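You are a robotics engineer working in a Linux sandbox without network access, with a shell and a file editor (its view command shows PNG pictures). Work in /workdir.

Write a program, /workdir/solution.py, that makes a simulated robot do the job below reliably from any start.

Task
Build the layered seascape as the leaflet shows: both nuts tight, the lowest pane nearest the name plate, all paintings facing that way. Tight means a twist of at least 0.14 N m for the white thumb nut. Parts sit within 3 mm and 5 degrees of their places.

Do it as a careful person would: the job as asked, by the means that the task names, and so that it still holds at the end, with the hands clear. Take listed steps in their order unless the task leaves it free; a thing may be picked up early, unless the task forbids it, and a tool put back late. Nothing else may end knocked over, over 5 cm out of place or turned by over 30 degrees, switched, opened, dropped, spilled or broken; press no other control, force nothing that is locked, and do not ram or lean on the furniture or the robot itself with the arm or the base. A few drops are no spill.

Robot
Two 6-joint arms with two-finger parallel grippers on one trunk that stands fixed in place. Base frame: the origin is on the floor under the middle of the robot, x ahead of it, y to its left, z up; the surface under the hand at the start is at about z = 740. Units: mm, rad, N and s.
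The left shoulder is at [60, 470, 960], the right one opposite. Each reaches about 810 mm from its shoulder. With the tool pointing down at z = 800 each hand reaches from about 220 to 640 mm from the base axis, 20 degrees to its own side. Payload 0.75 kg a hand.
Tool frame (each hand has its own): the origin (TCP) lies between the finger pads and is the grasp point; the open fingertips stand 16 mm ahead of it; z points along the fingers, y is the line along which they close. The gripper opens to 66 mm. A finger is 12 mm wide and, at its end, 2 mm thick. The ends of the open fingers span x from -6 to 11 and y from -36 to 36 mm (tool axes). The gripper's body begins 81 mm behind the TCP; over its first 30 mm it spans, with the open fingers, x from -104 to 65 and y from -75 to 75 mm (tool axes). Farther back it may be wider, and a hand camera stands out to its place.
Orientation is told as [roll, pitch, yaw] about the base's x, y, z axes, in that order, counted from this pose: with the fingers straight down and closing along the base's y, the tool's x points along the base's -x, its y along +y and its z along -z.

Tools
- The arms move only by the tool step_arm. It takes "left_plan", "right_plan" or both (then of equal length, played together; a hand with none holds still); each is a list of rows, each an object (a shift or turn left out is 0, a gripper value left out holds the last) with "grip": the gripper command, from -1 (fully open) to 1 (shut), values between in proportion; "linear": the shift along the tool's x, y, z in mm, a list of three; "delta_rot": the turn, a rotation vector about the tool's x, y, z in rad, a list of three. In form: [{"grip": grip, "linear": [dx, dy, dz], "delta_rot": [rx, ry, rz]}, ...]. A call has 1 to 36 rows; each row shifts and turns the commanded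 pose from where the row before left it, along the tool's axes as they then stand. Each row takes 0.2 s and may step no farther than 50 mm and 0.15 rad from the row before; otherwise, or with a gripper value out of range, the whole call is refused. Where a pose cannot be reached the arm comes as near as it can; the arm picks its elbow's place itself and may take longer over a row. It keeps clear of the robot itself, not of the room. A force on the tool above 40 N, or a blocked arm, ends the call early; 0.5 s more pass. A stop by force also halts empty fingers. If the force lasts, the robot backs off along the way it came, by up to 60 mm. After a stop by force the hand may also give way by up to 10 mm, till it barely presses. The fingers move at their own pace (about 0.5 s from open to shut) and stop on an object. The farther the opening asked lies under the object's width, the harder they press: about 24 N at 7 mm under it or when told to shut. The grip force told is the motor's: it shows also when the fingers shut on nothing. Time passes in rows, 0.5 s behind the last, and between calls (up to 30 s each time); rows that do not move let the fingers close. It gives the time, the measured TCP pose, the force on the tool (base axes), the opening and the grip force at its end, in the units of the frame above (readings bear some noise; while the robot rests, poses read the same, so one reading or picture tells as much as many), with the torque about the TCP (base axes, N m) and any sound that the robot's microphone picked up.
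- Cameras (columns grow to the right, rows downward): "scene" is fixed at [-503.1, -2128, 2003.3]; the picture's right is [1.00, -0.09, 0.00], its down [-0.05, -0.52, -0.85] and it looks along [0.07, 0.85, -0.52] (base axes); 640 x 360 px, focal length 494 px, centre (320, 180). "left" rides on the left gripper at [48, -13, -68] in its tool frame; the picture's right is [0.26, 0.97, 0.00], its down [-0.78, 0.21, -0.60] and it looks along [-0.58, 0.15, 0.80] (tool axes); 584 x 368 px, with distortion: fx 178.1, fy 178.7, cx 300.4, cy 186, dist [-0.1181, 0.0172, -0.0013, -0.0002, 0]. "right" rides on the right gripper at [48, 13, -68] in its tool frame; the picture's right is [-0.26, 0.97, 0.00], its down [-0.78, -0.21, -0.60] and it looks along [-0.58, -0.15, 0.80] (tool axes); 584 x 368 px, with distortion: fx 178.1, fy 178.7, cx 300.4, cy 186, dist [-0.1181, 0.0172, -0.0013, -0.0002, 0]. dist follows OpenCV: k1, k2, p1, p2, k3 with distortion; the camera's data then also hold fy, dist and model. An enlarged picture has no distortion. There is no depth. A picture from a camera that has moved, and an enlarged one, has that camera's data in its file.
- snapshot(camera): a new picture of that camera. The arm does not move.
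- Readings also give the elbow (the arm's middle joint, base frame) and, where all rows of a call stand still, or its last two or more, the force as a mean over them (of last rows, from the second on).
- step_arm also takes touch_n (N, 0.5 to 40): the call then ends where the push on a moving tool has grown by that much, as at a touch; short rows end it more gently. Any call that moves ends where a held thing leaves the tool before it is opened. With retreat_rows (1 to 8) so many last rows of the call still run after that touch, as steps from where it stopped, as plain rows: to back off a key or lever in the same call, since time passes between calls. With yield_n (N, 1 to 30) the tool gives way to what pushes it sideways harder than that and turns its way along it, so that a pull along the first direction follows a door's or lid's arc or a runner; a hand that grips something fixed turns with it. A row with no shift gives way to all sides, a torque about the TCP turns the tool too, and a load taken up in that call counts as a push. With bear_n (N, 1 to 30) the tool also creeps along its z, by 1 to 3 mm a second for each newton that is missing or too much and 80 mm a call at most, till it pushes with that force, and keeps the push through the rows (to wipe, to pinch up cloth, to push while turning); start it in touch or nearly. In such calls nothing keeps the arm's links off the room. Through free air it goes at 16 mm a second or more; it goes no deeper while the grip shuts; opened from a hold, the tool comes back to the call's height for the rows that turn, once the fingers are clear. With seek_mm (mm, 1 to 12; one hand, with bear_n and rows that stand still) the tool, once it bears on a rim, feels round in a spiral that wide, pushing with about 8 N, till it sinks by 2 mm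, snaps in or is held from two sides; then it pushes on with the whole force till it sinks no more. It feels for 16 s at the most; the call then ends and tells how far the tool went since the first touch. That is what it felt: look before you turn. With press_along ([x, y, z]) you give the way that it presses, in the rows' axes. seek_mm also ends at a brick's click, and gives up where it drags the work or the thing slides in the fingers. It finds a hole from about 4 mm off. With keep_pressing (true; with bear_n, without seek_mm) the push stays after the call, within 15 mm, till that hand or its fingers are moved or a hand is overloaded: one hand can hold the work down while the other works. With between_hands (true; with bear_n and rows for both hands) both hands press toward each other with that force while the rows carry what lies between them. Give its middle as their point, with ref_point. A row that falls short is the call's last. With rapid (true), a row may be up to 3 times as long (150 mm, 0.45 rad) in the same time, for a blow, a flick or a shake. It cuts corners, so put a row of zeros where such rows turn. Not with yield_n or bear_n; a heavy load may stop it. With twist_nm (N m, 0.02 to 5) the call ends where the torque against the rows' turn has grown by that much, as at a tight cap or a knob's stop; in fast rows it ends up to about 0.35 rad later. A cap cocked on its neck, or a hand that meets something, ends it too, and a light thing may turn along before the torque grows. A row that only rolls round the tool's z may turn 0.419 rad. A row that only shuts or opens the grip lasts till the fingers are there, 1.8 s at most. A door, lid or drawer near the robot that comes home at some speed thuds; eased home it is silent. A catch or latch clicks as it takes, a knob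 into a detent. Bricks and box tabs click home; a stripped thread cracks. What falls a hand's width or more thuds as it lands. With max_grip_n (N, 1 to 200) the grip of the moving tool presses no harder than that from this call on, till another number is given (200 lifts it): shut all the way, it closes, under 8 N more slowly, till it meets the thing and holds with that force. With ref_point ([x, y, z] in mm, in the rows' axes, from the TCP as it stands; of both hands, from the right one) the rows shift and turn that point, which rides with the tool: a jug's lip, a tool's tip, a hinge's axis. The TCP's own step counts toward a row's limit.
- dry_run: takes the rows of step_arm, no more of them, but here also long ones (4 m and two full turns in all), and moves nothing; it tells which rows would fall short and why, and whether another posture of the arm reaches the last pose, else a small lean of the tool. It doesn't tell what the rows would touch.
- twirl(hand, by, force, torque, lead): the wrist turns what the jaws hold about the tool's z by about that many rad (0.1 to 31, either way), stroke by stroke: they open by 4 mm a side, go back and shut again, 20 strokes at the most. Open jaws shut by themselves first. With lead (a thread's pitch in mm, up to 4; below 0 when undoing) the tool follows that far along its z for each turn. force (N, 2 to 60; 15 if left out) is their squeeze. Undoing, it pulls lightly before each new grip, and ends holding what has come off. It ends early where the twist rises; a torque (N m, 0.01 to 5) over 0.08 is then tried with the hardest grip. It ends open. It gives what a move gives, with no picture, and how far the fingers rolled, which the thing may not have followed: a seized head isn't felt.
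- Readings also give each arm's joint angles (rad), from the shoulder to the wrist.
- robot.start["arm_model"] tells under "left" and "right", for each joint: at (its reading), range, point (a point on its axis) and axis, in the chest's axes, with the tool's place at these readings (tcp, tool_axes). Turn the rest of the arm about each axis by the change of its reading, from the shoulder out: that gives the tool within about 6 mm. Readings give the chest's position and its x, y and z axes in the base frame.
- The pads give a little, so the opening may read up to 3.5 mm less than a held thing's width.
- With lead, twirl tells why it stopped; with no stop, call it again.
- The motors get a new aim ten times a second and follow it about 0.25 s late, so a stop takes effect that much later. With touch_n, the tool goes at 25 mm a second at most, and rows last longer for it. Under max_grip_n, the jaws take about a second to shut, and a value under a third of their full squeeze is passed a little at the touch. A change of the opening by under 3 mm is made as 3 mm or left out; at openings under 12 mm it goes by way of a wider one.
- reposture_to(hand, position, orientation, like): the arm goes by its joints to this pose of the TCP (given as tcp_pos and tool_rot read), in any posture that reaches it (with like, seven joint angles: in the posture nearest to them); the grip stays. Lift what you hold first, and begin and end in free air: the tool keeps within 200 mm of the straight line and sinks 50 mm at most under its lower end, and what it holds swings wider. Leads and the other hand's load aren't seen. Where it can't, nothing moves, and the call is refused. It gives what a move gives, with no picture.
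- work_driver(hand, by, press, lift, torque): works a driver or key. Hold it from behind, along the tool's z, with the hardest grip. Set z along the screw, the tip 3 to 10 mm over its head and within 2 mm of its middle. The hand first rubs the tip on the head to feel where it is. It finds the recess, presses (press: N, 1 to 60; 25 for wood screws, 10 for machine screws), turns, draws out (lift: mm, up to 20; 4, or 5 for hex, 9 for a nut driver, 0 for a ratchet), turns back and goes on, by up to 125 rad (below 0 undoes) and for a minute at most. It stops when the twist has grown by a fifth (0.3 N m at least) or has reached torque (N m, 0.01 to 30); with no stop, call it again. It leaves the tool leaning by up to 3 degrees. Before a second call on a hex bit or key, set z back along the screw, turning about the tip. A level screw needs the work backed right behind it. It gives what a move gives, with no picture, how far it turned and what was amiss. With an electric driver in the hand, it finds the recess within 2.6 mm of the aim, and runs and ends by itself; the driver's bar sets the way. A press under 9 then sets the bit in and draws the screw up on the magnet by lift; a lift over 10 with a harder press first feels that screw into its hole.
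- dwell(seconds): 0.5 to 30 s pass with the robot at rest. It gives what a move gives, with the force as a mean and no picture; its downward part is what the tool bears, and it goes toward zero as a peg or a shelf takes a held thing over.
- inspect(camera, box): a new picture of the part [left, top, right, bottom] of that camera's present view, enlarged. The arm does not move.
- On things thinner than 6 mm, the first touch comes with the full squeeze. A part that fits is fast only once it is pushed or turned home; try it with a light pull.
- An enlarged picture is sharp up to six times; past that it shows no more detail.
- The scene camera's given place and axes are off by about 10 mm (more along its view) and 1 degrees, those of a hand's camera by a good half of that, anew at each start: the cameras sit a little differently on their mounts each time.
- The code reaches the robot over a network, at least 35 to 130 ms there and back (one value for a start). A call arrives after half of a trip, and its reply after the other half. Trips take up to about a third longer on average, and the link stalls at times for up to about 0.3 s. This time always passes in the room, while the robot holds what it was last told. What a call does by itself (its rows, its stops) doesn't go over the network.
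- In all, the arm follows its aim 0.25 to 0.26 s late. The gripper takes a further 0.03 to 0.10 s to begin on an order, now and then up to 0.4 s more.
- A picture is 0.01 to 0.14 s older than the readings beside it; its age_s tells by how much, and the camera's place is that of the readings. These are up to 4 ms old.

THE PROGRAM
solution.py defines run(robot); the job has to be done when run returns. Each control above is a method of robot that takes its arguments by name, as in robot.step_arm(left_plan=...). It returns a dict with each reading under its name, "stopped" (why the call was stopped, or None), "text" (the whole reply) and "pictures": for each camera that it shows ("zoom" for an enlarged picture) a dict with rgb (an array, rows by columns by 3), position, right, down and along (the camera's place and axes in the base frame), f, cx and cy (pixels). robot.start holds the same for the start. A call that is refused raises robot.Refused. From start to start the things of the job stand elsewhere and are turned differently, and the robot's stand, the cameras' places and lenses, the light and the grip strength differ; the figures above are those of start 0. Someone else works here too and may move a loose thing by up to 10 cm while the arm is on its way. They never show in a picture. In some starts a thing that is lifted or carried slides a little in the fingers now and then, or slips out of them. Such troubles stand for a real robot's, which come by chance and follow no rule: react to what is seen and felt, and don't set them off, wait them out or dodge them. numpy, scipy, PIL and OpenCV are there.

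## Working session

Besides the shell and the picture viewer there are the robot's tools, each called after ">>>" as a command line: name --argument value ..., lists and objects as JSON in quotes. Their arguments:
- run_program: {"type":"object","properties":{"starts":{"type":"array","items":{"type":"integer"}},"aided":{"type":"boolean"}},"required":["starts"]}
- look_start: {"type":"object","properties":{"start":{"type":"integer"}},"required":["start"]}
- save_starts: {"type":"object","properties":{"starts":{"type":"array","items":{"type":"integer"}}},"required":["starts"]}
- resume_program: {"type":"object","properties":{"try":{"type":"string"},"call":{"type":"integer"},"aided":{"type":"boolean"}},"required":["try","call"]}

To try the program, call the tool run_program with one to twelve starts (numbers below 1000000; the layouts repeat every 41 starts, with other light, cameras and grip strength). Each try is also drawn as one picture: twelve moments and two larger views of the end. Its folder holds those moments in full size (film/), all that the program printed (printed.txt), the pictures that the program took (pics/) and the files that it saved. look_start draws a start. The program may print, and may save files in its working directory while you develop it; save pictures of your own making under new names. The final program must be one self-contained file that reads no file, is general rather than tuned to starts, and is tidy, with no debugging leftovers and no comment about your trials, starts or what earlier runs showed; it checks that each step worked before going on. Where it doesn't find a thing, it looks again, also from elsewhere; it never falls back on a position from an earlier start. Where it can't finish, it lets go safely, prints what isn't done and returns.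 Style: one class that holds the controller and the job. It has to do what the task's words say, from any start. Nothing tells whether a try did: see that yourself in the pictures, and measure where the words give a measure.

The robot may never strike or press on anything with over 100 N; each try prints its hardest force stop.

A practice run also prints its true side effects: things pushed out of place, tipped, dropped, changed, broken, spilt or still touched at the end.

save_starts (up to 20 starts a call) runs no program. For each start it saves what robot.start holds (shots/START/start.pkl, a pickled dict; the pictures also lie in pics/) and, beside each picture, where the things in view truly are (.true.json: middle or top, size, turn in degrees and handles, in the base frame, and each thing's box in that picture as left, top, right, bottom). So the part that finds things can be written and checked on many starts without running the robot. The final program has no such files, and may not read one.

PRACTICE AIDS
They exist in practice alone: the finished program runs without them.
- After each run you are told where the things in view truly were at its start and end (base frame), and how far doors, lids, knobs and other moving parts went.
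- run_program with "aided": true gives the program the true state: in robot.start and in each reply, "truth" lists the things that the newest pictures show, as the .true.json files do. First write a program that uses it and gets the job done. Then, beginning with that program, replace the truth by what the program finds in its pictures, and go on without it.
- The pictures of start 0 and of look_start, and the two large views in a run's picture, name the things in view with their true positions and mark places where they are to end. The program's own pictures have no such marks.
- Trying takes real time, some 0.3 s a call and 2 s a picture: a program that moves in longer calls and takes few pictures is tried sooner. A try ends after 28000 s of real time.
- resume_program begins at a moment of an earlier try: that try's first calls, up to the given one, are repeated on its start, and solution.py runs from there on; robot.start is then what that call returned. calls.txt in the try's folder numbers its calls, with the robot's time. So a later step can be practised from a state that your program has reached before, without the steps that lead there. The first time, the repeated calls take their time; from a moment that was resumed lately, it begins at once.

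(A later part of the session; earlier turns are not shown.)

```bash
cd /workdir; cat src/g_skill.py
```

```text
    # ------------------------------------------------------------ handling

    def unrest(self, thing):
        """Covariance of a move that the thing may have made unseen."""
        if isinstance(thing.carrier, str):
            return spread_about(move(-PINCH) @ thing.pose, SLIP)
        if thing.carrier is None:
            return resting(thing.pose, 1.5, 0.015)
        return (IN_HOLDER if thing.carrier is self.board else IN_SEAT) + LEANING * (thing.kind == "pane")

    def check(self, view, thing):
        return self.see(view, thing, self.unrest(thing))

    def holding(self, hand, thing):
        return thing.width - 4.2 < self.opening(hand) < thing.width + 3

    def hover(self, hand, thing, goal, opening):
        """Takes the empty hand over its goal at the thing; gives its picture from there, if it arrives."""
        over = move(HOVER * Z) @ goal
        self.make_room(hand, over)
        self.sync(hand)
        if not self.travel(hand, over, grip=grip_for(opening)):
            return None
        view = self.photograph(hand)
        self.see_fingers(view)
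        if isinstance(thing.carrier, Record):
            self.see(view, thing.carrier)
        return view

    def descend(self, hand, goal):
        """Takes the open fingers straight down round a thing; false if they meet something."""
        self.glide(hand, [move(HOVER * Z) @ goal, move(21 * Z) @ goal], pace=0.5)
        return self.glide(hand, [move(9 * Z) @ goal], pace=0.4) and self.lower(hand, goal)

    def take_hold(self, thing, plan):
        """Shuts the fingers on the thing in the planned grasp; false if it isn't where it was or the grasp fails.

        A pane shows only edge on to the hand that takes it, so it is looked at beforehand.
        """
        def shifted():
            return norm((self.stance(thing) - planned)[:3, 3]) > 8
        hand, planned = plan.hand, self.stance(thing)
        if isinstance(thing.carrier, str):
            self.post_watcher(thing.carrier)
            self.watch(thing.carrier, thing, self.unrest(thing) + ASKEW)
        elif thing.kind == "pane":
            self.locate(thing)
        view = None if shifted() else self.hover(hand, thing, self.stance(thing) @ plan.grasp, plan.opening)
        if view is None:
            return False
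        if thing.kind != "pane" and not self.check(view, thing):
            self.locate(thing)
            return False
        if shifted():
            return False
        goal = self.stance(thing) @ plan.grasp
        if self.descend(hand, goal):
            self.grip(hand, 0)
            if self.holding(hand, thing):
                return True
        self.arms[hand].failed.append(goal)
        self.let_go(hand, thing)
        if not isinstance(thing.carrier, str):
            self.miss(thing)
        return False

    def miss(self, thing):
        """Looks for a thing that may have been pushed or fallen; a pane no longer counts as standing in its slot."""
        if thing.kind == "pane":
            self.put(thing, None, self.frame(thing), ASKEW)
        self.locate(thing)

    def let_go(self, hand, thing):
        """Opens the fingers and takes them off the thing: upward, or backward if the hand lies on its side.

        Between panes they stay close together.
        """
        self.arms[hand].held = None
        self.grip(hand, thing.width + (5 if self.opening(hand) < 16 and thing.kind == "pane" else SPREAD))
        tool = self.tool(hand)
        away = -tool[:3, 2] if abs(tool[2, 1]) > 0.5 or isinstance(thing.carrier, str) and thing.carrier != hand and tool[2, 2] > -0.55 else Z
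        self.glide(hand, [within_reach(hand, move(HOVER * away) @ tool)], pace=0.6)

    def pick(self, thing, plan):
        """Takes the thing up, or out of the other hand; false if it isn't where it was."""
        hand, carrier = plan.hand, thing.carrier
        if not self.take_hold(thing, plan):
            return False
        M = self.stance(thing)
        found = twist(inv(self.tool(hand)) @ M @ plan.grasp) * [0, 1, 0, 1, 0, 1]
        if thing.kind != "pane" or carrier is self.board:
            thing.origin = carrier, inv(self.frame(carrier)) @ M
        thing.grasp = plan.grasp
        self.put(thing, hand, untwist(found) @ inv(plan.grasp), 0)
        self.doubt(thing, 0.25 * self.unrest(thing))
        self.arms[hand].held = thing
        if isinstance(carrier, str):
            self.let_go(carrier, thing)
        else:
            self.glide(hand, [move(HOVER * Z) @ self.tool(hand)], pace=0.4)
        return True

    def release(self, hand, thing, carrier, M):
        """Lets go of the thing, which is at M in this carrier's frame."""
        self.let_go(hand, thing)
        self.put(thing, carrier, M, 0)
        self.doubt(thing, self.unrest(thing))

    def recover(self, thing, seat=None):
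        """Finds a thing that has slipped out of the fingers, first in its holder or seat if it was over that."""
        M = self.frame(thing)
        places = [(None, flat(*M[:2, 3], yaw_of(M))), thing.origin] + ([] if seat is None else [(self.base, seat)])
        near = [place for place in places if norm((self.frame(place[0]) @ place[1] - M)[:2, 3]) < 15]
        self.release(thing.carrier, thing, *near[-1])
        self.miss(thing)

    def set_down(self, hand, carrier, M):
        """Stands the held thing at M in this carrier's frame."""
        def tool(height):
            return move(height * Z) @ self.frame(carrier) @ M @ inv(thing.pose)
        thing = self.arms[hand].held
        self.make_room(hand, tool(0))
        self.travel(hand, tool(26))
        view = self.photograph(hand)
        if carrier is not None:
            self.see(view, carrier)
        self.check(view, thing)
        self.glide(hand, [tool(14)], pace=0.4)
        if not self.lower(hand, tool(-0.5)):
            self.lower(hand, tool(-0.5), (1, 4))
        self.release(hand, thing, carrier, M)
        if thing.kind == "pane" or not self.check(self.photograph(hand), thing):
            self.locate(thing)

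    def tool_for(self, thing, M):
        """The tool's pose that brings the held thing to M in the base's frame."""
        return self.frame(self.base) @ M @ inv(thing.pose)

    def post_watcher(self, hand):
        """Sets the other hand where it sees the face of the held pane, which this hand sees only edge on."""
        pane = self.arms[hand].held
        toward = self.base.pose[:3, :3] @ (1, 0.7 * SIDE[hand], -0.8)
        swept = np.vstack([self.around(OTHER[hand]) + self.base.pose[:3, :3] @ (-12, y, 0) for y in (-60, 0, 60)])
        found = self.lookout(carry(self.frame(pane), 1.4 * pane.shape.middle), 220, toward, swept)
        if found is not None:
            self.travel(*found, grip=-1)

    def watch(self, hand, thing, motion):
        """Looks at the base and at the thing over it or in it; tells of each whether it is there."""
        views = [self.photograph(hand)]
        if thing.kind == "pane":
            points = np.vstack([carry(self.frame(part), part.shape.corners) for part in (thing, self.base)])
            views.insert(0, self.photograph(OTHER[hand], points))
        return self.see_in(views, self.base, self.unrest(self.base)), self.see_in(views, thing, motion)

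    def astray(self, thing, M, upright=False):
        """How far the thing's corners are, or once upright would be, from their places at M in the base's frame."""
        corners, here = thing.shape.corners, self.stance(thing) if upright else self.frame(thing)
        return carry(inv(self.frame(self.base) @ M) @ here, corners) - corners

    def approach(self, hand, M):
        """Brings the held thing to M, just over the base, with the base in sight."""
        thing = self.arms[hand].held
        for _ in range(3):
            over = self.tool_for(thing, move(16 * Z) @ M)
            arriving = norm((over - self.tool(hand))[:2, 3]) > 45
            if arriving:
                self.make_room(hand, over)
            self.travel(hand, over)
            if arriving and thing.kind == "pane":
                self.post_watcher(hand)
            if self.watch(hand, thing, self.unrest(thing))[0]:
                break
            self.locate(self.base)
        self.glide(hand, [self.tool_for(thing, move(7 * Z) @ M)], pace=0.4)
        self.watch(hand, thing, self.unrest(thing))
        self.glide(hand, [self.tool_for(thing, M)], pace=0.4)

    def easiest_way(self, hand, seat):
        """The way in that suits the arm; if the thing has turned in the fingers, the one that turns it back."""
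        thing = self.arms[hand].held
        ways = seat @ ways_in(thing)
        tools = self.tool_for(thing, ways[:, 0])
        turned = norm(twist(inv(self.frame(self.base) @ seat @ thing.grasp) @ tools)[:, :3], axis=1)
        return ways[np.argmin(np.minimum(self.effort(hand, tools), 50) + stretch(hand, tools) / 100
                              + 2 * tools[:, 2, 2] + 12 * turned)]

    def insert(self, hand, seat):
        """Takes the held thing into its seat. Where it stands on something instead, tries a little aside.

        What holds fast as it is lifted for the next try is in.
        """
        thing = self.arms[hand].held
        for number, radius in enumerate((0, 0, 0, 1.5, 1.5, 1.5, 2.5, 2.5, 2.5)):
            aside = move(radius * carry(spin(Z, 2.4 * number), X))
            way = aside @ self.easiest_way(hand, seat)
            self.approach(hand, way[0])
            for step, row in zip(way[1:], thing.way[1:]):
                goal = self.tool_for(thing, step)
                if not (self.lower(hand, goal, row[5:]) or self.lower(hand, goal, (3, 4))):
                    break
            if self.entered(hand, seat):
                return True
            here = self.tool(hand)
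            lifted = move((self.tool_for(thing, move(8 * Z) @ way[0]) - here)[2, 3] * Z) @ here
            self.glide(hand, [lifted], pace=0.4, free=False)
            if (lifted - self.tool(hand))[2, 3] > 6:
                self.glide(hand, [here], pace=0.4, free=False)
                return True
        return False

    def entered(self, hand, seat):
        """Looks whether the held thing is well down in its seat."""
        thing = self.arms[hand].held
        self.watch(hand, thing, self.unrest(thing))
        return self.astray(thing, seat)[:, 2].max() < thing.short and (thing.kind != "nut" or self.start_thread(hand))

    def start_thread(self, hand):
        """Gives the held nut its first turn; true if the stud then holds it against a push from the side."""
        self.roll(hand, STROKE)
        turned, base = self.tool(hand), self.frame(self.base)
        self.glide(hand, [move(-2 * Z) @ turned @ move(9 * Y)], pace=0.4, free=False)
        self.check(self.photograph(hand), self.base)
        gone = inv(self.frame(self.base)) @ self.tool(hand) - inv(base) @ turned
        self.glide(hand, [turned], pace=0.4, free=False)
        return norm(gone[:2, 3]) < 4.5

    def review(self, hand, thing):
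        """Looks at a thing just left in the base."""
        if not all(self.watch(hand, thing, self.unrest(thing) if thing.kind == "pane" else ASKEW)):
            self.locate(thing)

    def sits(self, thing, seat, above=0, upright=False):
        """Whether the thing is in this seat, or at most so far above it."""
        astray = self.astray(thing, seat, upright)
        astray[:, 2] -= np.clip(astray[:, 2].mean(), 0, above)
        return thing.carrier is self.base and norm(astray.mean(0)) < 2.2 + above / 3 and abs(astray).max() < 4 + above / 3

    def straighten(self, pane, seat):
        """Stands a pane upright that leans in its notches, with its top edge loose between the fingertips."""
        plan = self.plan(pane, skip=self.panes)
        if plan.cost == np.inf:
            return
        hand, grasp = plan.hand, move(10 * Z) @ plan.grasp
        if self.hover(hand, pane, self.frame(pane) @ grasp, pane.width + 9):
            if self.descend(hand, self.frame(pane) @ grasp):
                self.glide(hand, [self.stance(pane) @ grasp], pace=0.3)
            self.release(hand, pane, self.base, seat)
            self.locate(pane)

    def straddle(self, hand, nut):
        """Centres the open fingers round a nut on its stud, wound back for a stroke."""
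        def goal(height=0):
            M = self.frame(self.base) @ move(nut.pose[:3, 3] + (20 + height) * Z)
            return M @ self.wound_back(hand, M @ DOWN) @ DOWN @ move(-2.5 * X)
        for _ in range(4):
            if norm((self.tool(hand) - goal())[:3, 3]) > 25:
                self.make_room(hand, goal())
                self.travel(hand, goal(HOVER), grip=grip_for(nut.width + 11))
            view = self.photograph(hand)
            self.see_fingers(view)
            if not self.check(view, self.base):
                self.let_go(hand, nut)
                self.locate(self.base)
                continue
            if norm((self.tool(hand) - goal())[:3, 3]) < 2.4:
                return
            self.glide(hand, [move((goal(14) - self.tool(hand))[2, 3] * Z) @ self.tool(hand), goal(14)], pace=0.5)
            self.glide(hand, [goal(6)], pace=0.4)
            self.lower(hand, goal())

    def screw(self, nut, seat):
        """Runs the started nut down its stud, stroke by stroke; true once it is tight on the rail."""
        at = self.frame(self.base) @ seat[None]
        hand = min(SIDE, key=lambda hand: (self.efforts(hand, nut, at) + upright_only(nut)).min())
        free = min(FREE_RUN - 2 * STROKE, 2 * pi * (self.astray(nut, seat)[:, 2].mean() + 1))
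        self.put(nut, self.base, seat, 0)
        tight, misses = False, 0
        for _ in range(10):
            self.straddle(hand, nut)
            quick = np.clip(free, 0, 2 * STROKE)
            self.roll(hand, quick - STROKE, 0)
            free -= quick
            misses = 0 if self.holding(hand, nut) else misses + 1
            tight = self.tighten(hand, nut, quick - STROKE)
            if tight or misses == 2:
                break
            self.roll(hand, -STROKE, nut.width + 11)
        self.release(hand, nut, self.base, seat)
        self.review(hand, nut)
        return tight and self.sits(nut, seat, 1)

    def tighten(self, hand, nut, roll):
        """Turns the nut on by small steps; true once it resists with well over the twist asked or the pads slip."""
        twists = [0] * 5
        while roll < STROKE - 0.01 and self.holding(hand, nut):
            roll += 0.08 if twists[-1] > 0.8 * NUT_TWIST else 0.2
            self.roll(hand, roll)
            twists.append(self.twist_felt(hand))
            if min(twists[-2:]) > 1.7 * NUT_TWIST or min(twists[-5:]) > 0.8 * NUT_TWIST < max(twists[-5:]) - 0.08:
                return True
        return False

    def drag(self, goal):
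        """Slides the base to this place and then turns it there, holding it by the light bar."""
        base = self.base
        for _ in range(8):
            shift = (goal - base.pose)[:3, 3] * [1, 1, 0]
            turn = np.clip(wrap(yaw_of(goal) - yaw_of(base.pose)), -2.4, 2.4)
            plan = self.plan(base, None, upright_only(base), (base, self.bar))
            sliding = norm(shift) > 14 or abs(turn) > 0.25 and plan.cost == np.inf
            if sliding:
                plan = self.plan(base, move([shift]) @ base.pose, 0, (base, self.bar))
            if plan.cost == np.inf or not sliding and abs(turn) <= 0.25:
                return
            hand = plan.hand
            if not sliding and abs(self.roll_at(hand, base.pose @ plan.grasp) - turn / 2) > pi / 2:
                plan.grasp = spin(Z, pi) @ plan.grasp
            if not self.take_hold(base, plan):
                continue
            start, tool = base.pose, self.tool(hand)
            if sliding:
                shares = 0.1, 1 + 10 / max(norm(shift), 10)
                self.glide(hand, [move(shift * share - 3 * Z) @ tool for share in shares], pace=0.3, free=False)
            else:
                self.roll(hand, self.roll_at(hand, tool) - turn - 0.25 * np.sign(turn), pace=0.25)
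            M = self.tool(hand) @ inv(tool) @ start
            base.pose = flat(*M[:2, 3], yaw_of(M))
            self.let_go(hand, base)
            view = self.photograph(hand)
            if not self.match(base, [view], [start, *line(start, base.pose, 9)], 3, 0.04):
                self.locate(base)
                view = self.photograph(hand)
            if not self.see(view, self.bar, ASKEW):
                self.locate(self.bar)
            self.mount(self.bar, BAR_SEATS)

    def make_way(self, thing):
        """Slides a pane outward in its holder, if that lets a hand get at the thing much better."""
        best = Record(cost=min(self.plan(thing).cost, 60) - 3, pane=None)
        for pane, (x, y) in zip(self.panes, HOLDERS):
            rest = pane.pose
            if pane.carrier is self.board and norm((self.frame(pane) - self.frame(thing))[:2, 3]) < 130:
                others = KDTree(self.obstacles(pane, self.board))
                for shift in (45, 70) if best.cost > 2 else ():
                    goal = pane.pose = flat(x, y + shift * np.sign(y), -pi / 2, 0)
                    cost = self.plan(thing).cost + shift / 30 if norm((goal - rest)[:2, 3]) > 12 else np.inf
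                    if cost < best.cost and others.query(carry(self.frame(pane), pane.shape.cloud))[0].min() > 2:
                        best = Record(cost=cost, pane=pane, goal=goal)
                    pane.pose = rest
        if best.pane is None:
            return False
        pane, goal = best.pane, best.goal
        plan = self.plan(pane, self.frame(self.board) @ goal[None])
        if plan.cost < np.inf and self.take_hold(pane, plan):
            shift = (self.frame(self.board) @ goal - self.frame(pane))[:3, 3]
            self.glide(plan.hand, [move(shift + Z) @ self.tool(plan.hand)], pace=0.2, free=False)
            self.release(plan.hand, pane, self.board, goal)
            self.locate(pane)
        return plan.cost < np.inf

    def turn_over(self, thing):
        """Takes a rail or the bar that lies on its side or back to a free place, and lets it roll on to the next face."""
        M, usual = self.frame(thing), (thing.grasps, thing.width)
        quarters = round(np.arctan2(M[2, 1], M[2, 2]) / (pi / 2))
        rest = lying(thing.shape, quarters)
        _, thing.width, height = np.ptp(carry(rest, thing.shape.corners), axis=0)
        thing.grasps = inv(rest) @ grasps((-55, -33, -11, 11, 33, 55), height - 5, (0, pi), LEANS)
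        tilted = lying(thing.shape, 0.38 * quarters) if abs(quarters) == 1 else move(22 * Z) @ lying(thing.shape, 0.62 * quarters)
        places, room = self.free_places(thing, np.empty((0, 3)))
        try:
            plan = self.plan(thing, places @ tilted, (60 / room[:, None]) ** 2)
            if plan.cost == np.inf:
                raise RuntimeError(f"no hand can turn the {thing.name} over")
            if self.pick(thing, plan):
                self.set_down(plan.hand, None, places[plan.goal] @ tilted)
        finally:
            thing.grasps, thing.width = usual

    def scoop(self, pane, seat):
        """Takes up a lying pane by its side and holds it upright for the other hand."""
        plan = self.plan_scoop(pane, self.frame(self.base) @ seat)
        if plan.cost == np.inf:
            raise RuntimeError(f"no finger gets under the {pane.name}")
        hand = plan.hand
        view = self.hover(hand, pane, plan.way[0], SCOOP_OPENING)
        if view is not None:
            self.see(view, self.board)
            self.check(view, pane)
            way = self.scoop_way(pane, plan.grasp, plan.slope)
            if self.descend(hand, way[0]) and self.glide(hand, way[1:], pace=0.2, free=False):
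                self.grip(hand, 0)
        if not self.holding(hand, pane):
            self.arms[hand].failed.append(plan.way[1])
            self.let_go(hand, pane)
            return self.locate(pane)
        self.put(pane, hand, inv(plan.grasp), 0)
        self.doubt(pane, 4 * self.unrest(pane))
        self.arms[hand].held = pane
        self.glide(hand, [within_reach(hand, move(HOVER * Z) @ self.tool(hand))], pace=0.4)
        self.make_room(hand, plan.meeting @ plan.grasp)
        self.travel(hand, plan.meeting @ plan.grasp)

    # ------------------------------------------------------------ the job

    def stage(self, thing, goals, extra=0, avoid=np.empty((0, 3))):
        """Moves the thing about the felt till one grasp takes it to one of the goals; gives that plan."""
        for _ in range(8):
            in_the_way = (norm((avoid - self.frame(thing)[:3, 3])[:, :2], axis=1) < 26).any()
            plan = Record(cost=np.inf) if in_the_way else self.plan(thing, goals, extra)
            if thing.carrier is not None or thing.kind == "pane" or plan.cost < 7:
                break
            if self.make_way(thing):
                continue
            relay = self.relay(thing, goals, extra, avoid)
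            if plan.cost <= relay.cost + 3:
                break
            try:
                if self.pick(thing, relay):
                    self.set_down(relay.hand, None, relay.place)
            except LookupError:
                self.recover(thing)
        if plan.cost == np.inf:
            raise RuntimeError(f"no hand can take the {thing.name} to its place")
        return plan

    def mount(self, thing, seats):
        """Puts a part into one of these seats; takes it anew if it slips from the fingers, has fallen or sits badly.

        A nut is only started on its stud.
        """
        is_nut = thing.kind == "nut"
        for attempt in range(12):
            if any(self.sits(thing, seat, 6 * is_nut, upright=attempt > 6) for seat in seats):
                return
            fallen, left_at = thing.carrier is None and self.frame(thing)[2, 2] < 0.72, None
            try:
                if thing.kind == "pane" and self.sits(thing, seats[0], upright=True):
                    self.straighten(thing, seats[0])
                elif fallen and thing.kind == "pane":
                    self.scoop(thing, seats[0])
                elif fallen and not is_nut:
                    self.turn_over(thing)
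                else:
                    plan = self.stage(thing, self.frame(self.base) @ seats, upright_only(thing) if is_nut else 0)
                    left_at = move(5.5 * is_nut * Z) @ seats[plan.goal]
                    if self.pick(thing, plan):
                        self.place(plan.hand, seats[plan.goal], left_at)
            except LookupError:
                self.recover(thing, left_at)
        raise RuntimeError(f"the {thing.name} doesn't go into its place")

    def place(self, hand, seat, left_at):
        """Leaves the held thing in its seat, or else where it came from."""
        thing = self.arms[hand].held
        if thing.kind == "nut":
            seat = seat @ self.wound_back(hand, self.tool_for(thing, seat))
        if self.insert(hand, seat):
            self.release(hand, thing, self.base, left_at)
            self.review(hand, thing)
        else:
            self.set_down(hand, *thing.origin)

    def share_out(self, pair, seats):
        """Pairs two like parts with the two sides of the base, so that each has an easy way."""
        def cost(thing, side):
            here, goals = self.frame(thing), seats(side)
            return min(self.onward(thing, here[None], goals)[0], 10) + norm((goals[0] - here)[:2, 3]) / 50
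        sides = min(((1, -1), (-1, 1)), key=lambda sides: sum(map(cost, pair, sides)))
        return list(zip(pair, sides))

    def find_all(self):
        for _ in range(3):
            views = self.survey()
            if self.find_base(views) and self.find_board(views):
                break
        else:
            raise RuntimeError("the base and its board can't be found")
        for thing in [self.bar, *self.rails, *self.nuts]:
            self.search(thing, views)
        self.find_name_plate()

    def fit_rails(self):
        for rail, side in self.share_out(self.rails, lambda side: self.base.pose @ rail_seat(side)[None]):
            self.mount(rail, rail_seat(side)[None])
            self.base.shape, rail.pose = joined(self.base.shape, rail.shape, rail_seat(side)), None
            self.base.least_share = rail.least_share

    def bring_base_near(self):
        """Clears the nuts out of the base's way, each to its side, and slides the base to where the hands reach it."""
        way, poses = self.way_home(), []
        for start, goal in itertools.pairwise(way):
            moved = move((goal - start)[:3, 3]) @ start
            poses += [start, *line(start, moved), *line(moved, goal)]
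        swept = carry(np.array(poses), cloud(box(-92, 92, -92, 92, 0, 0), 15)).reshape(-1, 3)
        for nut, side in self.share_out(self.nuts, lambda side: way[-1] @ nut_seats(side)):
            self.stage(nut, way[-1] @ nut_seats(side), upright_only(nut), swept)
        for goal in way[1:]:
            self.drag(goal)

    def fit_nuts(self):
        for nut, side in self.share_out(self.nuts, lambda side: self.base.pose @ nut_seats(side)):
            seats = nut_seats(side)
            for _ in range(4):
                self.mount(nut, seats)
                if self.screw(nut, min(seats, key=lambda seat: norm(seat - nut.pose))):
                    break
            else:
                raise RuntimeError("a nut doesn't get tight")

    def true_up(self):
        """Looks over the finished row from the front, and straightens the panes that a finger has tipped."""
        seats = [pane_seat(number) for number in range(len(self.panes))]
        for aside in (0.3, -0.3, 0, 0.3):
            base = self.frame(self.base)
            view = self.view_from(carry(base, (15, 0, 95)), 220, base[:3, :3] @ (1, aside, -1.2),
                                  carry(base, box(-92, 92, -92, 92, 20, 130)))
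            if view is not None and self.check(view, self.base):
                leaning = [(pane, seat) for pane, seat in zip(self.panes, seats)
                           if self.check(view, pane) and not self.sits(pane, seat)]
                if not leaning:
                    return
                for pane, seat in reversed(leaning):
                    self.straighten(pane, seat)
        raise RuntimeError("the panes aren't seen to stand upright")

    def give_up(self):
        """Stands what is held back where it came from."""
        for hand, arm in self.arms.items():
            thing = arm.held
            if thing is not None:
                    self.set_down(hand, *thing.origin)
                arm.held = None
            self.grip(hand, 66)

    def build(self):
        """The steps of the leaflet, in their order."""
        steps = [("finding the parts", self.find_all),
                 ("the light bar", functools.partial(self.mount, self.bar, BAR_SEATS)),
                 ("the rails", self.fit_rails),
                 ("bringing the base within reach", self.bring_base_near),
                 ("the nuts", self.fit_nuts)]
        steps += [("the " + pane.name, functools.partial(self.mount, pane, pane_seat(number)[None]))
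                  for number, pane in enumerate(self.panes)]
        steps.append(("the last check", self.true_up))
        for number, (_, step) in enumerate(steps):
            try:
                step()
            except Exception as trouble:
                print(f"Stopped: {trouble}. Not done: {', '.join(name for name, _ in steps[number:])}.")
                self.give_up()
                break
        else:
            print("The seascape is built.")
        for hand in SIDE:
            self.withdraw(hand)
```

```bash
cd /workdir; cat src/c_core.py src/d_motion.py
```

```text
# Prior spread of an arm's errors: joint zeros, sag, shoulder, camera mount, lens, passing slack.
ARM_SPREAD = np.r_[[0.025] * 3, [0.035] * 2, 0.05, 0.002, 0.003, 0.02, 0.02, 0.004, 0.004, 2.0,
                   [0.01] * 3, 4.0, 4.0, 9.0, 0.01, 0.01, 0.01, 0.0012, 0.0015, 0.0015, [0.003] * 3]
ZEROS, SAG, ROOT, MOUNT, LENS, SLACK = (slice(a, b) for a, b in itertools.pairwise((0, 6, 10, 13, 19, 22, 28)))


# What no single fit is trusted beyond: turn, shift, lens (as variances).
FIT_FLOOR = np.array([0.0015] * 3 + [0.15] * 3 + [0.001] * 3) ** 2


def resting(M, shift, yaw, tilt=0.003):
    """Covariance of the pose of a thing that lies on something level, or with a greater tilt, on anything."""
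    return spread_about(inv(move(M[:3, 3])) @ M, [tilt, tilt, yaw, shift, shift, 80 * tilt])


def spread_about(M, deviations):
    """Covariance of a thing's pose M, from deviations about the axes of the frame that M is given in."""
    change = adjoint(inv(M)) * deviations
    return change @ change.T


IN_HOLDER = np.diag([0.003, 0.003, 0.005, 2.0, 0.5, 0.3]) ** 2
LEANING = spread_about(move(-6 * Z), [0.04, 0, 0, 0, 0, 0])             # of a pane in a slot
IN_SEAT = np.diag([0.004, 0.003, 0.004, 0.4, 0.4, 0.2]) ** 2
ASKEW = np.diag([0.04, 0.03, 0.01, 1.0, 1.0, 2.0]) ** 2    # of a thing that may have missed its seat
SLIP = np.array([0.003, 0.03, 0.003, 2.0, 0.15, 2.0])      # of a held thing, about the tool's axes

# Where the left hand looks from: x, y, z, and in degrees its yaw and its lean ahead and outward.
SURVEY = ((310, 320, 1000, 0, 0, 0), (330, 200, 960, 70, 10, -20), (320, 120, 990, 20, 12, 0),
          (400, 130, 1000, -90, 0, 0), (440, 110, 980, -30, 25, -15), (600, 280, 1010, -90, 18, 0),
          (480, 330, 1010, -20, 5, 0))


HOVER = 35.0                                # the hand looks from this far over a grasp
SPREAD = 16.0                               # the jaws open this much wider than a thing
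SCOOP_OPENING = 50.0                        # of the jaws, as one finger slips under a lying pane
STROKE = 2.75                               # the wrist rolls this far to either side
NUT_TWIST = 0.14                            # N m
FREE_RUN = 36.0                             # a nut surely turns this far before it meets the rail

LEANS = np.arange(-56, 57, 8)               # of the tool in a grasp, in degrees

BAR_SEATS = flat(0, 0, np.array([0, pi]), CHANNEL_FLOOR)


def rail_seat(side):
    return flat(0, side * (PIN_Y - RAIL_HOLE_Y), (1 - side) * pi / 2, DECK)


def nut_seats(side):
    return flat(0, side * PIN_Y, np.arange(6) * pi / 3, DECK + RAIL_HEIGHT)


def pane_seat(number):
    return flat((number - 3) * PITCH, 0, -pi / 2, DECK + NOTCH_FLOOR)


# Ways into the seats. A row holds roll and pitch in degrees, the shift, the height of the lowest corner,
# and how far the wrist sways the part along and across itself. A tilted part enters with one corner,
# well inside, and then moves over to the walls beside that corner.
BAR_WAY = ((10, 2.5, -2, 2, 12, 0, 0), (10, 2.5, -2, 2, 6.3, 0, 0), (10, 2.5, 1, -1, 6.3, 0, 0),
           (2, 0.5, 0.7, -0.7, 4.5, 0, 0), (0, 0, 0, 0, 2.5, 0, 0))
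RAIL_WAY = tuple((0, 0, 0, 0, height, 0, 0) for height in (37, 28, 17, 8)) + ((0, 0, 0, 1, 0, 0, 0),)
NUT_WAY = ((0, 0, 0, 0, 11, 0, 0), (0, 0, 0, 0, 7, 0, 0), (0, 0, 0, 0, 3.8, 0, 0), (0, 0, 0, 0, 3.8, 3, 3))
PANE_WAY = ((0, 6, -4.5, 0, 21, 0, 0), (0, 6, -4.5, 0, 10, 1, 4), (0, 6, 3, 0, 10, 0, 0),
            (0, 0, 2.5, 0, 9, 1.5, 4), (0, 0, 0.5, 0, 1, 0, 0))
BETWEEN_NUTS_WAY = ((0, 6, -4.5, 0, 39, 0, 0), (0, 6, -4.5, 0, 28, 0, 0), (0, 6, 3.5, 0, 28, 0, 0),
                    (0, 3, 3, 0, 21, 0, 0), (0, 3, 2, 0, 10, 1, 4), (0, 0, 0.5, 0, 6, 1.5, 4), (0, 0, 0, 0, 1, 0, 0))


def ways_in(thing):
    """The thing's poses on its way in, in the frame of its seat: one way for each corner that may lead."""
    steps = np.array([np.array(thing.way)[:, :5] * (y, x, x, y, 1) for x in (1, -1) for y in (1, -1)])
    turns = pose(radians(steps[..., :3]) * [1, 1, 0])
    return move(steps[..., 2:] - carry(turns, thing.shape.corners)[..., 2:].min(-2) * Z) @ turns


def cramp(gap):
    """The cost of so little room round a hand."""
    return 0.6 * max(7 - gap, 0) + 3 * max(4 - gap, 0) if gap > -2 else np.inf


def upright_only(thing):
    """Rules out the grasps that can't spin the thing about its axis."""
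    distance = np.where(thing.grasps[:, 2, 2] < -0.999, norm(thing.grasps[:, :3, 3], axis=1), np.inf)
    return np.where(distance < distance.min() + 1, 0, np.inf)


class SeascapeBuilder:
    """Controller and job."""

    def __init__(self, robot):
        self.robot = robot
        self.reply = robot.start
        self.state = np.zeros(2 * len(ARM_SPREAD))
        self.cov = np.diag(np.tile(ARM_SPREAD, 2) ** 2)
        self.things = []
        self.arms = {}
        for number, hand in enumerate(SIDE):
            q = backward(hand, reading_pose(self.reply, hand))
            self.arms[hand] = Record(block=np.arange(len(ARM_SPREAD)) + number * len(ARM_SPREAD),
                                     q=q, slack_at=q, aim=q, way=np.zeros(6), trim=np.zeros((2, 6)),
                                     synced=False, held=None, failed=[])
        for hand, arm in self.arms.items():
            arm.wide = self.view_of(hand, robot.start["pictures"][hand])
        from_below = np.outer((1, -1), np.arange(75, 151, 15))
        both_ways, all_round = (0, pi), np.arange(24) * pi / 12
        self.base = self.add("base", base_model(), least_size=25, least_share=0.6, width=22,
                             grasps=grasps((-40, -20, 0, 20, 40), DECK + 9, both_ways, LEANS[2:-2]))
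        self.board = self.add("board", board_model(), least_size=25, least_share=0.5)
        self.leaflet = self.add("leaflet", leaflet_model())
        self.bar = self.add("light bar", bar_model(), least_size=12, least_share=0.6, feature=whiteness, width=22,
                            grasps=grasps((-40, -20, 0, 20, 40), 14.5, both_ways, LEANS), way=BAR_WAY, short=7.3)
        self.rails = [self.add("rail", rail_model(), least_size=15, least_share=0.52, feature=brownness, width=33.5,
                               grasps=grasps((-55, -33, -11, 11, 33, 55), (16, 23), both_ways, LEANS), way=RAIL_WAY, short=5.5)
                      for _ in range(2)]
        self.nuts = [self.add("nut", nut_model(), least_size=4, least_share=0.55, feature=whiteness, width=20.7,
                              grasps=np.vstack([grasps(0, (11, 15, 19.5), all_round, LEANS), grasps(0, 11, all_round, from_below)]),
                              way=NUT_WAY, short=10.5) for _ in range(2)]
        self.panes = [self.add(name + " pane", pane_model(height, *painting), least_size=15, least_share=0.5, width=5,
                               grasps=grasps((-20, -10, 0, 10, 20), height - 11, both_ways, LEANS),
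                               way=BETWEEN_NUTS_WAY if name == "boat" else PANE_WAY, short=5.5)
                      for name, (height, *painting) in PANES.items()]

    # ------------------------------------------------------------ estimation

    def bend(self, hand, q, errors):
        """How far the joints truly are from their readings."""
        sag = np.zeros(errors.shape[:-1] + (6,))
        sag[..., 1:5] = errors[..., SAG]
        return errors[..., ZEROS] + errors[..., SLACK] + sag * weight_torques(hand, q)

    def root(self, hand, errors):
        lean = errors[..., ROOT]
        return pose(lean * [1, 1, 0], shoulder(hand) + lean * Z) @ move(-shoulder(hand))

    def tool(self, hand, q=None, state=None):
        """Where the tool truly is at these joint readings."""
        arm = self.arms[hand]
        q = arm.q if q is None else q
        errors = (self.state if state is None else state)[..., arm.block]
        return self.root(hand, errors) @ forward(hand, q + self.bend(hand, q, errors))

    def joints(self, hand, M):
        """The joint readings at which the tool truly is at M."""
        errors = self.state[self.arms[hand].block]
        q = backward(hand, inv(self.root(hand, errors)) @ M)
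        return q - self.bend(hand, q, errors)

    def camera(self, view, state=None):
        state = self.state if state is None else state
        mount = untwist(state[..., self.arms[view.hand].block[MOUNT]])
        return self.tool(view.hand, view.q, state) @ view.mount @ mount

    def lens(self, view, state=None):
        return (self.state if state is None else state)[..., self.arms[view.hand].block[LENS]]

    def frame(self, carrier, state=None):
        """The pose of a hand or a thing; with None, of the room."""
        state = self.state if state is None else state
        if carrier is None:
            return np.eye(4)
        if isinstance(carrier, str):
            return self.tool(carrier, state=state)
        return self.frame(carrier.carrier, state) @ carrier.pose @ untwist(state[..., carrier.block])

    def add(self, name, shape, **more):
        """A new thing, not yet found."""
        size = len(self.state)
        self.state, self.cov = np.pad(self.state, (0, 6)), np.pad(self.cov, (0, 6))
        thing = Record(name=name, kind=name.split()[-1], shape=shape, block=np.arange(size, size + 6),
                       carrier=None, pose=None, **more)
        self.things.append(thing)
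        return thing

    def known(self, thing):
        return thing.pose is not None and (not isinstance(thing.carrier, Record) or self.known(thing.carrier))

    def put(self, thing, carrier, M, spread):
        """Forgets where the thing was: it is at M in its carrier's frame."""
        thing.carrier, thing.pose = carrier, M
        self.cov[thing.block] = self.cov[:, thing.block] = 0
        self.doubt(thing, spread)

    def doubt(self, thing, spread):
        self.cov[np.ix_(thing.block, thing.block)] += spread

    def expect(self, view, place, about=None):
        """The pose in the camera's frame, the lens, and their slopes over the state.

        place gives the pose in the room for a stack of states.
        """
        states = self.state + 1e-5 * np.eye(len(self.state) + 1)[:, 1:]
        M = inv(self.camera(view, states)) @ place(states)
        values = np.c_[twist(inv(M[0] if about is None else about) @ M), self.lens(view, states)]
        return M[0], values[0], (values[1:] - values[0]).T / 1e-5

    def blockers(self, view, thing):
        """What may hide the thing, in the camera's frame."""
        back = inv(self.camera(view))
        result = [(other.shape.outer, back @ self.frame(other))
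                  for other in self.things if other is not thing and self.known(other)]
        return result + [(hulls, back @ self.tool(hand, q)) for hand, q, hulls in view.hands]

    def sight(self, view, shape, place, blockers, more=0):
        """Fits a shape near where it is expected; more adds to the covariance of its pose."""
        self.attend(view.hand, view.q)
        M, values, slopes = self.expect(view, place)
        spread = slopes @ self.cov @ slopes.T + np.diag(FIT_FLOOR)
        spread[:6, :6] += more
        return fit_edges(view, shape, M, values[6:], spread, blockers)

    def absorb(self, view, place, fit):
        """Kalman update with a fit."""
        soften = inv(np.eye(9) + fit.information * FIT_FLOOR)
        information, push = soften @ fit.information, soften @ fit.push
        before = self.state
        for _ in range(2):
            _, values, slopes = self.expect(view, place, fit.pose)
            miss = values - np.r_[np.zeros(6), fit.lens] + slopes @ (before - self.state)
            gain = self.cov @ slopes.T @ inv(np.eye(9) + information @ slopes @ self.cov @ slopes.T)
            self.state = before + gain @ (push - information @ miss)
        self.cov -= gain @ information @ slopes @ self.cov
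        self.cov = (self.cov + self.cov.T) / 2
        for thing in self.things:
            if thing.pose is not None:
                thing.pose = thing.pose @ untwist(self.state[thing.block])
            self.state[thing.block] = 0

    def telling(self, view, thing, fit):
        """Whether a fit rests on enough of the thing. A pane must show its face, except to the hand that holds it."""
        if fit is None or fit.size < thing.least_size:
            return False
        ray = carry(fit.pose, thing.shape.middle)
        return thing.kind != "pane" or thing.carrier == view.hand or abs(ray @ fit.pose[:3, 1]) > 0.27 * norm(ray)

    def see(self, view, thing, motion=None):
        """Takes in what the picture tells of the thing. False if it isn't there, None if out of sight.

        motion is the covariance of a usual move since it was last seen; far less and far more are tried too.
        """
        def place(states):
            return self.frame(thing, states)
        blockers, options = self.blockers(view, thing), []
        for more, handicap in [(0, 0)] if motion is None else [(0.01 * motion, 0), (motion, 0.04), (16 * motion, 0.18)]:
            fit = self.sight(view, thing.shape, place, blockers, more)
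            if self.telling(view, thing, fit):
                options.append((fit.share - 0.04 * max(fit.surprise - 3.5, 0), handicap, fit, more))
        if not options:
            return None
        merit, handicap, fit, more = max(options, key=lambda option: option[0] - option[1])
        if merit - min(handicap, 0.08) < thing.least_share:
            return False
        self.doubt(thing, more)
        self.absorb(view, place, fit)
        return True

    def see_in(self, views, thing, motion):
        """Takes in pictures of a thing that may have moved before the first of them; true if one shows it."""
        seen = False
        for view in views:
            seen = self.see(view, thing, None if seen else motion) or seen
        return seen

    def see_fingers(self, *views):
        """The fingertips show how the camera sits on the hand. Only bold edges are their outline."""
        def place(states, depth=0):
            return self.tool(view.hand, view.q, states) @ move(depth * view.mount[:3, 2])
        view = Record(**{**vars(views[-1]), "image": np.percentile([v.image for v in views], 70, 0), "bold": 0.7})
        shape = fingers_model(self.opening(view.hand))
        fits = [self.sight(view, shape, functools.partial(place, depth=depth), []) for depth in (0, -12, 12, -24, 24)]
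        fits = [fit for fit in fits if fit is not None and fit.share > 0.6]
        if fits:
            self.absorb(view, place, max(fits, key=lambda fit: fit.share - 0.02 * fit.surprise))

    def view_of(self, hand, picture):
        axes = np.eye(4)
        axes[:3] = np.array([picture[key] for key in ("right", "down", "along", "position")]).T
        hands = [(name, arm.q, [planes_of(corners) - [0, 0, 0, 1 if name == hand else 4]
                                for corners in hand_solids(self.opening(name))[:4 if name == hand else None]])
                 for name, arm in self.arms.items()]
        return Record(hand=hand, q=self.arms[hand].q, image=picture["rgb"].astype(np.float32), hands=hands,
                      mount=inv(reading_pose(self.reply, hand)) @ untwist(twist(axes)),
                      focal=np.array([picture["f"], picture.get("fy", picture["f"])]),
                      centre=np.array([picture["cx"], picture["cy"]]) - 0.5,
                      dist=picture.get("dist", np.zeros(5)), bold=0.12)

    def opening(self, hand):
        return self.reply[hand + "_opening"]

    def attend(self, hand, q):
        """Makes the arm's slack that of this posture: it changes as the arm moves."""
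        arm = self.arms[hand]
        travel = abs(q - arm.slack_at).max()
        if travel > 0.002:
            slack, kept = arm.block[SLACK], 0.95 * np.exp(-travel / 0.6)
            self.state[slack] *= kept
            self.cov[slack] *= kept
            self.cov[:, slack] *= kept
            self.cov[slack, slack] += (1 - kept ** 2) * ARM_SPREAD[SLACK] ** 2
            arm.slack_at = q

    def call(self, control, **arguments):
        reply = getattr(self.robot, control)(**arguments)
        if "left_tcp_pos" in reply:
            self.reply = reply
            for hand, arm in self.arms.items():
                arm.q = backward(hand, reading_pose(reply, hand))
                self.attend(hand, arm.q)
        return reply

    def photograph(self, hand, points=None):
        """A new picture: of the whole view, or enlarged round these points of the room."""
        arm = self.arms[hand]
        if points is None:
            return self.view_of(hand, self.call("snapshot", camera=hand)["pictures"][hand])
        wide = Record(**{**vars(arm.wide), "q": arm.q})
        pixels = project(wide, carry(inv(self.camera(wide)), points), self.lens(wide))
        size = np.array(wide.image.shape[1::-1])
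        low, high = np.clip(pixels.min(0) - 8, 0, size), np.clip(pixels.max(0) + 8, 0, size)
        half = size * np.clip(((high - low) / size).max(), 0.2, 1) / 2
        middle = np.clip((low + high) / 2, half, size - half)
        part = [int(round(v)) for v in np.r_[middle - half, middle + half]]
        return self.view_of(hand, self.call("inspect", camera=hand, box=part)["pictures"]["zoom"])

    # ------------------------------------------------------------ motion

    def lag(self, hand, q, way):
        """How far the aim must lead each joint, against its weight and its friction."""
        weight, trim = weight_torques(hand, q), self.arms[hand].trim
        friction = JOINT_FRICTION + 0.00155 * abs(weight) * [0, 1, 0, 0, 0, 0]
        return weight * JOINT_GIVE + way * friction + (trim[0] * (1 - way) + trim[1] * (1 + way)) / 2

    def aim_for(self, hand, q, way):
        return np.clip(q + self.lag(hand, q, way), AIM_LOW, AIM_HIGH)

    def sync(self, hand):
        """Sets the aim outright, in free air; rows only tell how it changes."""
        arm = self.arms[hand]
        aim = self.aim_for(hand, arm.q, 0)
        M = forward(hand, aim) @ DOWN
        try:
            reply = self.call("reposture_to", hand=hand, position=M[:3, 3].tolist(),
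                              orientation=Rotation.from_matrix(M[:3, :3]).as_euler("xyz").tolist(),
                              like=list(self.reply[hand + "_joint angles"]))
        except self.robot.Refused:
            return
        arm.aim, arm.way, arm.synced = aim, np.zeros(6), not reply["stopped"]

    def play(self, hand, rows, aim):
        """Plays rows that end at this aim. False after a stop or a shortfall, which leave the arm where it is."""
        arm = self.arms[hand]
        arm.aim = aim
        for first in range(0, len(rows), 36):
            reply = self.call("step_arm", **{hand + "_plan": rows[first:first + 36]})
            short = "out of reach" in reply["text"]
            if short:
                arm.failed.append(forward(hand, aim))
            if short or reply["stopped"]:
                arm.aim, arm.way, arm.synced = self.aim_for(hand, arm.q, 0), np.zeros(6), False
            for name, each in self.arms.items():
                if each.held is not None and not self.holding(name, each.held):
                    raise LookupError(f"the {each.held.name} has left the fingers")
            if short or reply["stopped"]:
                return False
        return True

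    def drive(self, hand, path, pace=1.0, free=True, grip=None, swings=None):
        """Moves through these joint readings. In free air, learns from where the arm comes to rest.

        swings are turns of the wrist's joints that are laid over the last stretch.
        """
        arm = self.arms[hand]
        q, aims = arm.q, [arm.aim]
        for target in path:
            way = np.where(abs(target - q) > WORTH_TURNING, np.sign(target - q), arm.way)
            if (way != arm.way)[1:3].any():
                aims.append(self.aim_for(hand, q, way))
            aims.append(self.aim_for(hand, target, way))
            q, arm.way = target, way
        if swings is not None:
            arm.way[3:] = 0
            shares = np.minimum(np.linspace(0.1, 1.3, len(swings)), 1)[:, None]
            aims[-1:] = (aims[-2] + shares * (self.aim_for(hand, q, arm.way) - aims[-2])
                         + swings + np.sign(swings.round(4)) * JOINT_FRICTION)
        rows = [row for a, b in itertools.pairwise(aims) for row in rows_between(hand, a, b, pace)]
        if grip is not None:
            rows[0]["grip"] = grip
        arrived = self.play(hand, rows + [{}], aims[-1])
        if arrived and free:
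            learnt = np.where([arm.way <= 0, arm.way > 0], 0.3, 0.1) * np.clip(q - arm.q, -0.02, 0.02)
            arm.trim = np.clip(arm.trim + learnt, -0.02, 0.02)
        return arrived

    def glide(self, hand, poses, **options):
        """Moves the tool through these poses, straight from each to the next."""
        path = np.vstack([line(a, b) for a, b in itertools.pairwise([self.tool(hand), *poses])])
        return self.drive(hand, self.joints(hand, path), **options)

    def lower(self, hand, goal, sway=(0, 0)):
        """A short step that may meet something; false if the tool stays above the goal.

        The wrist meanwhile sways the held thing in shrinking loops, so far along and across itself.
        """
        if any(sway):
            wrist, thing = carry(goal, -200 * Z), goal @ self.arms[hand].held.pose
            angles = np.arange(18) * pi / 2
            loops = np.c_[np.cos(angles), np.sin(angles)] * sway * np.r_[np.linspace(1.1, 0.3, 17), 0][:, None]
            lever = thing[:3, 3] - wrist
            turns = np.cross(lever, loops @ thing[:3, :2].T) / (lever @ lever)
            swings = backward(hand, pose(turns, wrist) @ move(-wrist) @ goal) - backward(hand, goal)
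            arrived = self.drive(hand, self.joints(hand, goal[None]), free=False, swings=swings)
        else:
            arrived = self.glide(hand, [goal], pace=0.3, free=False)
        return arrived and (self.tool(hand) - goal)[2, 3] < 3.5

    def obstacles(self, *skip):
        """Points on all things that stand on the table or the base, but these."""
        return np.vstack([np.empty((0, 3))] + [
            carry(self.frame(thing), thing.shape.cloud) for thing in self.things
            if self.known(thing) and not isinstance(thing.carrier, str) and not any(thing is s for s in skip)])

    def around(self, hand):
        """Points on everything that this hand must not touch on its way."""
        other = self.arms[OTHER[hand]]
        load = [] if other.held is None else [carry(other.held.pose, other.held.shape.cloud)]
        return np.vstack([self.obstacles(), carry(self.tool(OTHER[hand]), np.vstack([HAND_CLOUD] + load))])

    def ground(self, points):
        """Height of the felt, the table or the robot's stand under these points, or of what may lie far out."""
        if not self.known(self.board):
            return FLOOR + 130 + 0 * points[..., 0]
        beyond = (abs(carry(inv(self.frame(self.board)), points)[..., :2]) - [275, 380]).max(-1)
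        table = np.where(beyond < 0, FLOOR, TABLE + np.clip((beyond - 40) / 5, 0, 60))
        return np.where(points[..., 0] < 182, 862, table)

    def clearance(self, tools, opening, points, load=None):
        """Least gap round a hand at each of these poses; load holds the corners of what it carries."""
        solids = hand_solids(opening) + ([] if load is None else [load])
        corners = carry(tools, np.vstack(solids))
        gaps = (corners[..., 2] - self.ground(corners)).min(1) + 5
        hulls = [planes_of(corners).astype(np.float32) for corners in solids]
        for number, tool in enumerate(tools):
            local = carry(inv(tool), points).astype(np.float32)
            local = local[(abs(local[:, :2]) < 160).all(1) & (local[:, 2] < 170)]
            for planes in hulls:
                gaps[number] = (planes[:, :3] @ local.T + planes[:, 3:]).max(0).min(initial=gaps[number])
        return gaps

    def travel(self, hand, goal, grip=None):
        """Goes to a pose in free air, over whatever is in the way."""
        if not self.arms[hand].synced:
            self.sync(hand)
        held = self.arms[hand].held
        load = None if held is None else carry(held.pose, held.shape.corners)
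        opening = self.opening(hand) if grip is None else max(self.opening(hand), 33 * (1 - grip))
        start, points, best = self.tool(hand), self.around(hand), (-np.inf, None)
        for rise in (None, 0, 25, 50, 80, 110, 150, 200):
            if rise is None:
                path = self.joints(hand, np.array([goal]))
            else:
                top = max(start[2, 3], goal[2, 3]) + rise
                up, down = (within_reach(hand, move((top - M[2, 3]) * Z) @ M) for M in (start, goal))
                path = self.joints(hand, np.vstack([line(start, up, 60), [down], line(down, goal, 60)]))
            dense = np.vstack([np.linspace(a, b, 2 + int(abs(b - a).max() / 0.04))
                               for a, b in itertools.pairwise([self.arms[hand].q, *path])])
            gaps = self.clearance(self.tool(hand, dense), opening, points, load)
            moved = np.r_[0, np.cumsum(norm(np.diff(self.tool(hand, dense)[:, :3, 3], axis=0), axis=1))]
            wanted = np.minimum(18, np.minimum(gaps[0] + 0.1 * moved, gaps[-1] + 0.1 * (moved[-1] - moved)) - 2)
            if (gaps - wanted).min() > best[0]:
                best = (gaps - wanted).min(), path
            if best[0] >= 0:
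                break
        return self.drive(hand, best[1], pace=1.0 if held is None else 0.8, grip=grip)

    def withdraw(self, hand):
        """Takes the hand out of the other one's way."""
        rest = flat(300, 330 * SIDE[hand], 0, 1000) @ DOWN
        if norm(self.tool(hand)[:3, 3] - rest[:3, 3]) > 30:
            self.travel(hand, rest)

    def grip(self, hand, opening):
        """Sets the opening; 0 is the full squeeze."""
        self.play(hand, [{"grip": grip_for(opening)}], self.arms[hand].aim)

    def roll(self, hand, goal, opening=None, pace=1.0):
        """Turns the last joint alone to this roll. Before a new opening, the other joints are set at rest."""
        arm = self.arms[hand]
        aim, rows = arm.aim, []
        if opening is not None:
            aim, arm.way = self.aim_for(hand, arm.q, 0), np.zeros(6)
            rows = rows_between(hand, arm.aim, aim) + [{"grip": grip_for(opening)}]
        angle = goal + SIDE[hand] * aim[5]
        count = int(abs(angle) / 0.41 / pace) + 1
        rows += [{"delta_rot": [0, 0, angle / count]}] * count
        return self.play(hand, rows, np.r_[aim[:5], -SIDE[hand] * goal])

    def roll_at(self, hand, M):
        """How far the last joint is rolled with the tool at M."""
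        return -SIDE[hand] * self.joints(hand, M)[5]

    def twist_felt(self, hand):
        """The torque against a clockwise roll."""
        return -reading_pose(self.reply, hand)[:3, 2] @ self.reply[hand + "_moment"]

    def wound_back(self, hand, M):
        """The turn about the upright that leaves a tool at M a full stroke to roll."""
        return spin(Z, STROKE + self.roll_at(hand, M))

    def lookout(self, target, distance, toward, points):
        """An empty hand and a pose, clear of the points, from which its camera sees the target about that way."""
        leans = radians([[x, y, 0] for x in range(-60, 61, 12) for y in range(-60, 61, 12) if np.hypot(x, y) < 65])
        turns = (pose(leans)[:, None] @ spin(Z, np.arange(12) * pi / 6) @ DOWN).reshape(-1, 4, 4)
        turns, ranges = np.tile(turns, (3, 1, 1)), np.repeat([1, 1.3, 1.7], len(turns))
        rays = carry(turns, CLEAR_RAY)
        eyes = target - distance * ranges[:, None] * rays
        blocked = np.zeros(len(eyes), bool)
        for thing in filter(self.known, self.things):
            back = inv(self.frame(thing))
            blocked |= hidden(thing.shape.outer, carry(back, target), carry(back, eyes)) & ~hidden(
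                thing.shape.outer, carry(back, target), carry(back, target - rays))
        options = []
        for hand, arm in self.arms.items():
            tools = move(eyes - carry(turns, arm.wide.mount[:3, 3])) @ turns
            cost = (self.effort(hand, tools) + 0.4 * norm(backward(hand, tools) - arm.q, axis=1) + 3 * ranges
                    + 6 * norm(rays - toward / norm(toward), axis=1) + np.where(blocked, np.inf, 0))
            for batch in np.argsort(cost)[:600].reshape(-1, 20) if arm.held is None else ():
                free = batch[np.isfinite(cost[batch]) & (self.clearance(tools[batch], 66, points) > 20)]
                if len(free):
                    options.append((cost[free[0]], hand, tools[free[0]]))
                    break
        return min(options, key=lambda option: option[0])[1:] if options else None

    def view_from(self, target, distance, toward=-Z, points=None):
        """Takes the camera of an empty hand to where it sees this point, and gives its picture."""
        found = self.lookout(target, distance, toward, self.obstacles())
        if found is None:
            return None
        hand, tool = found
        self.make_room(hand, tool)
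        self.travel(hand, tool, grip=-1)
        return self.photograph(hand, points)

    def make_room(self, hand, tool):
        """Withdraws the other hand if it is empty and near this one's way."""
        gap = min(SIDE[hand] * (M - self.tool(OTHER[hand]))[1, 3] for M in (tool, self.tool(hand)))
        if gap < 300 and self.arms[OTHER[hand]].held is None:
            self.withdraw(OTHER[hand])
```

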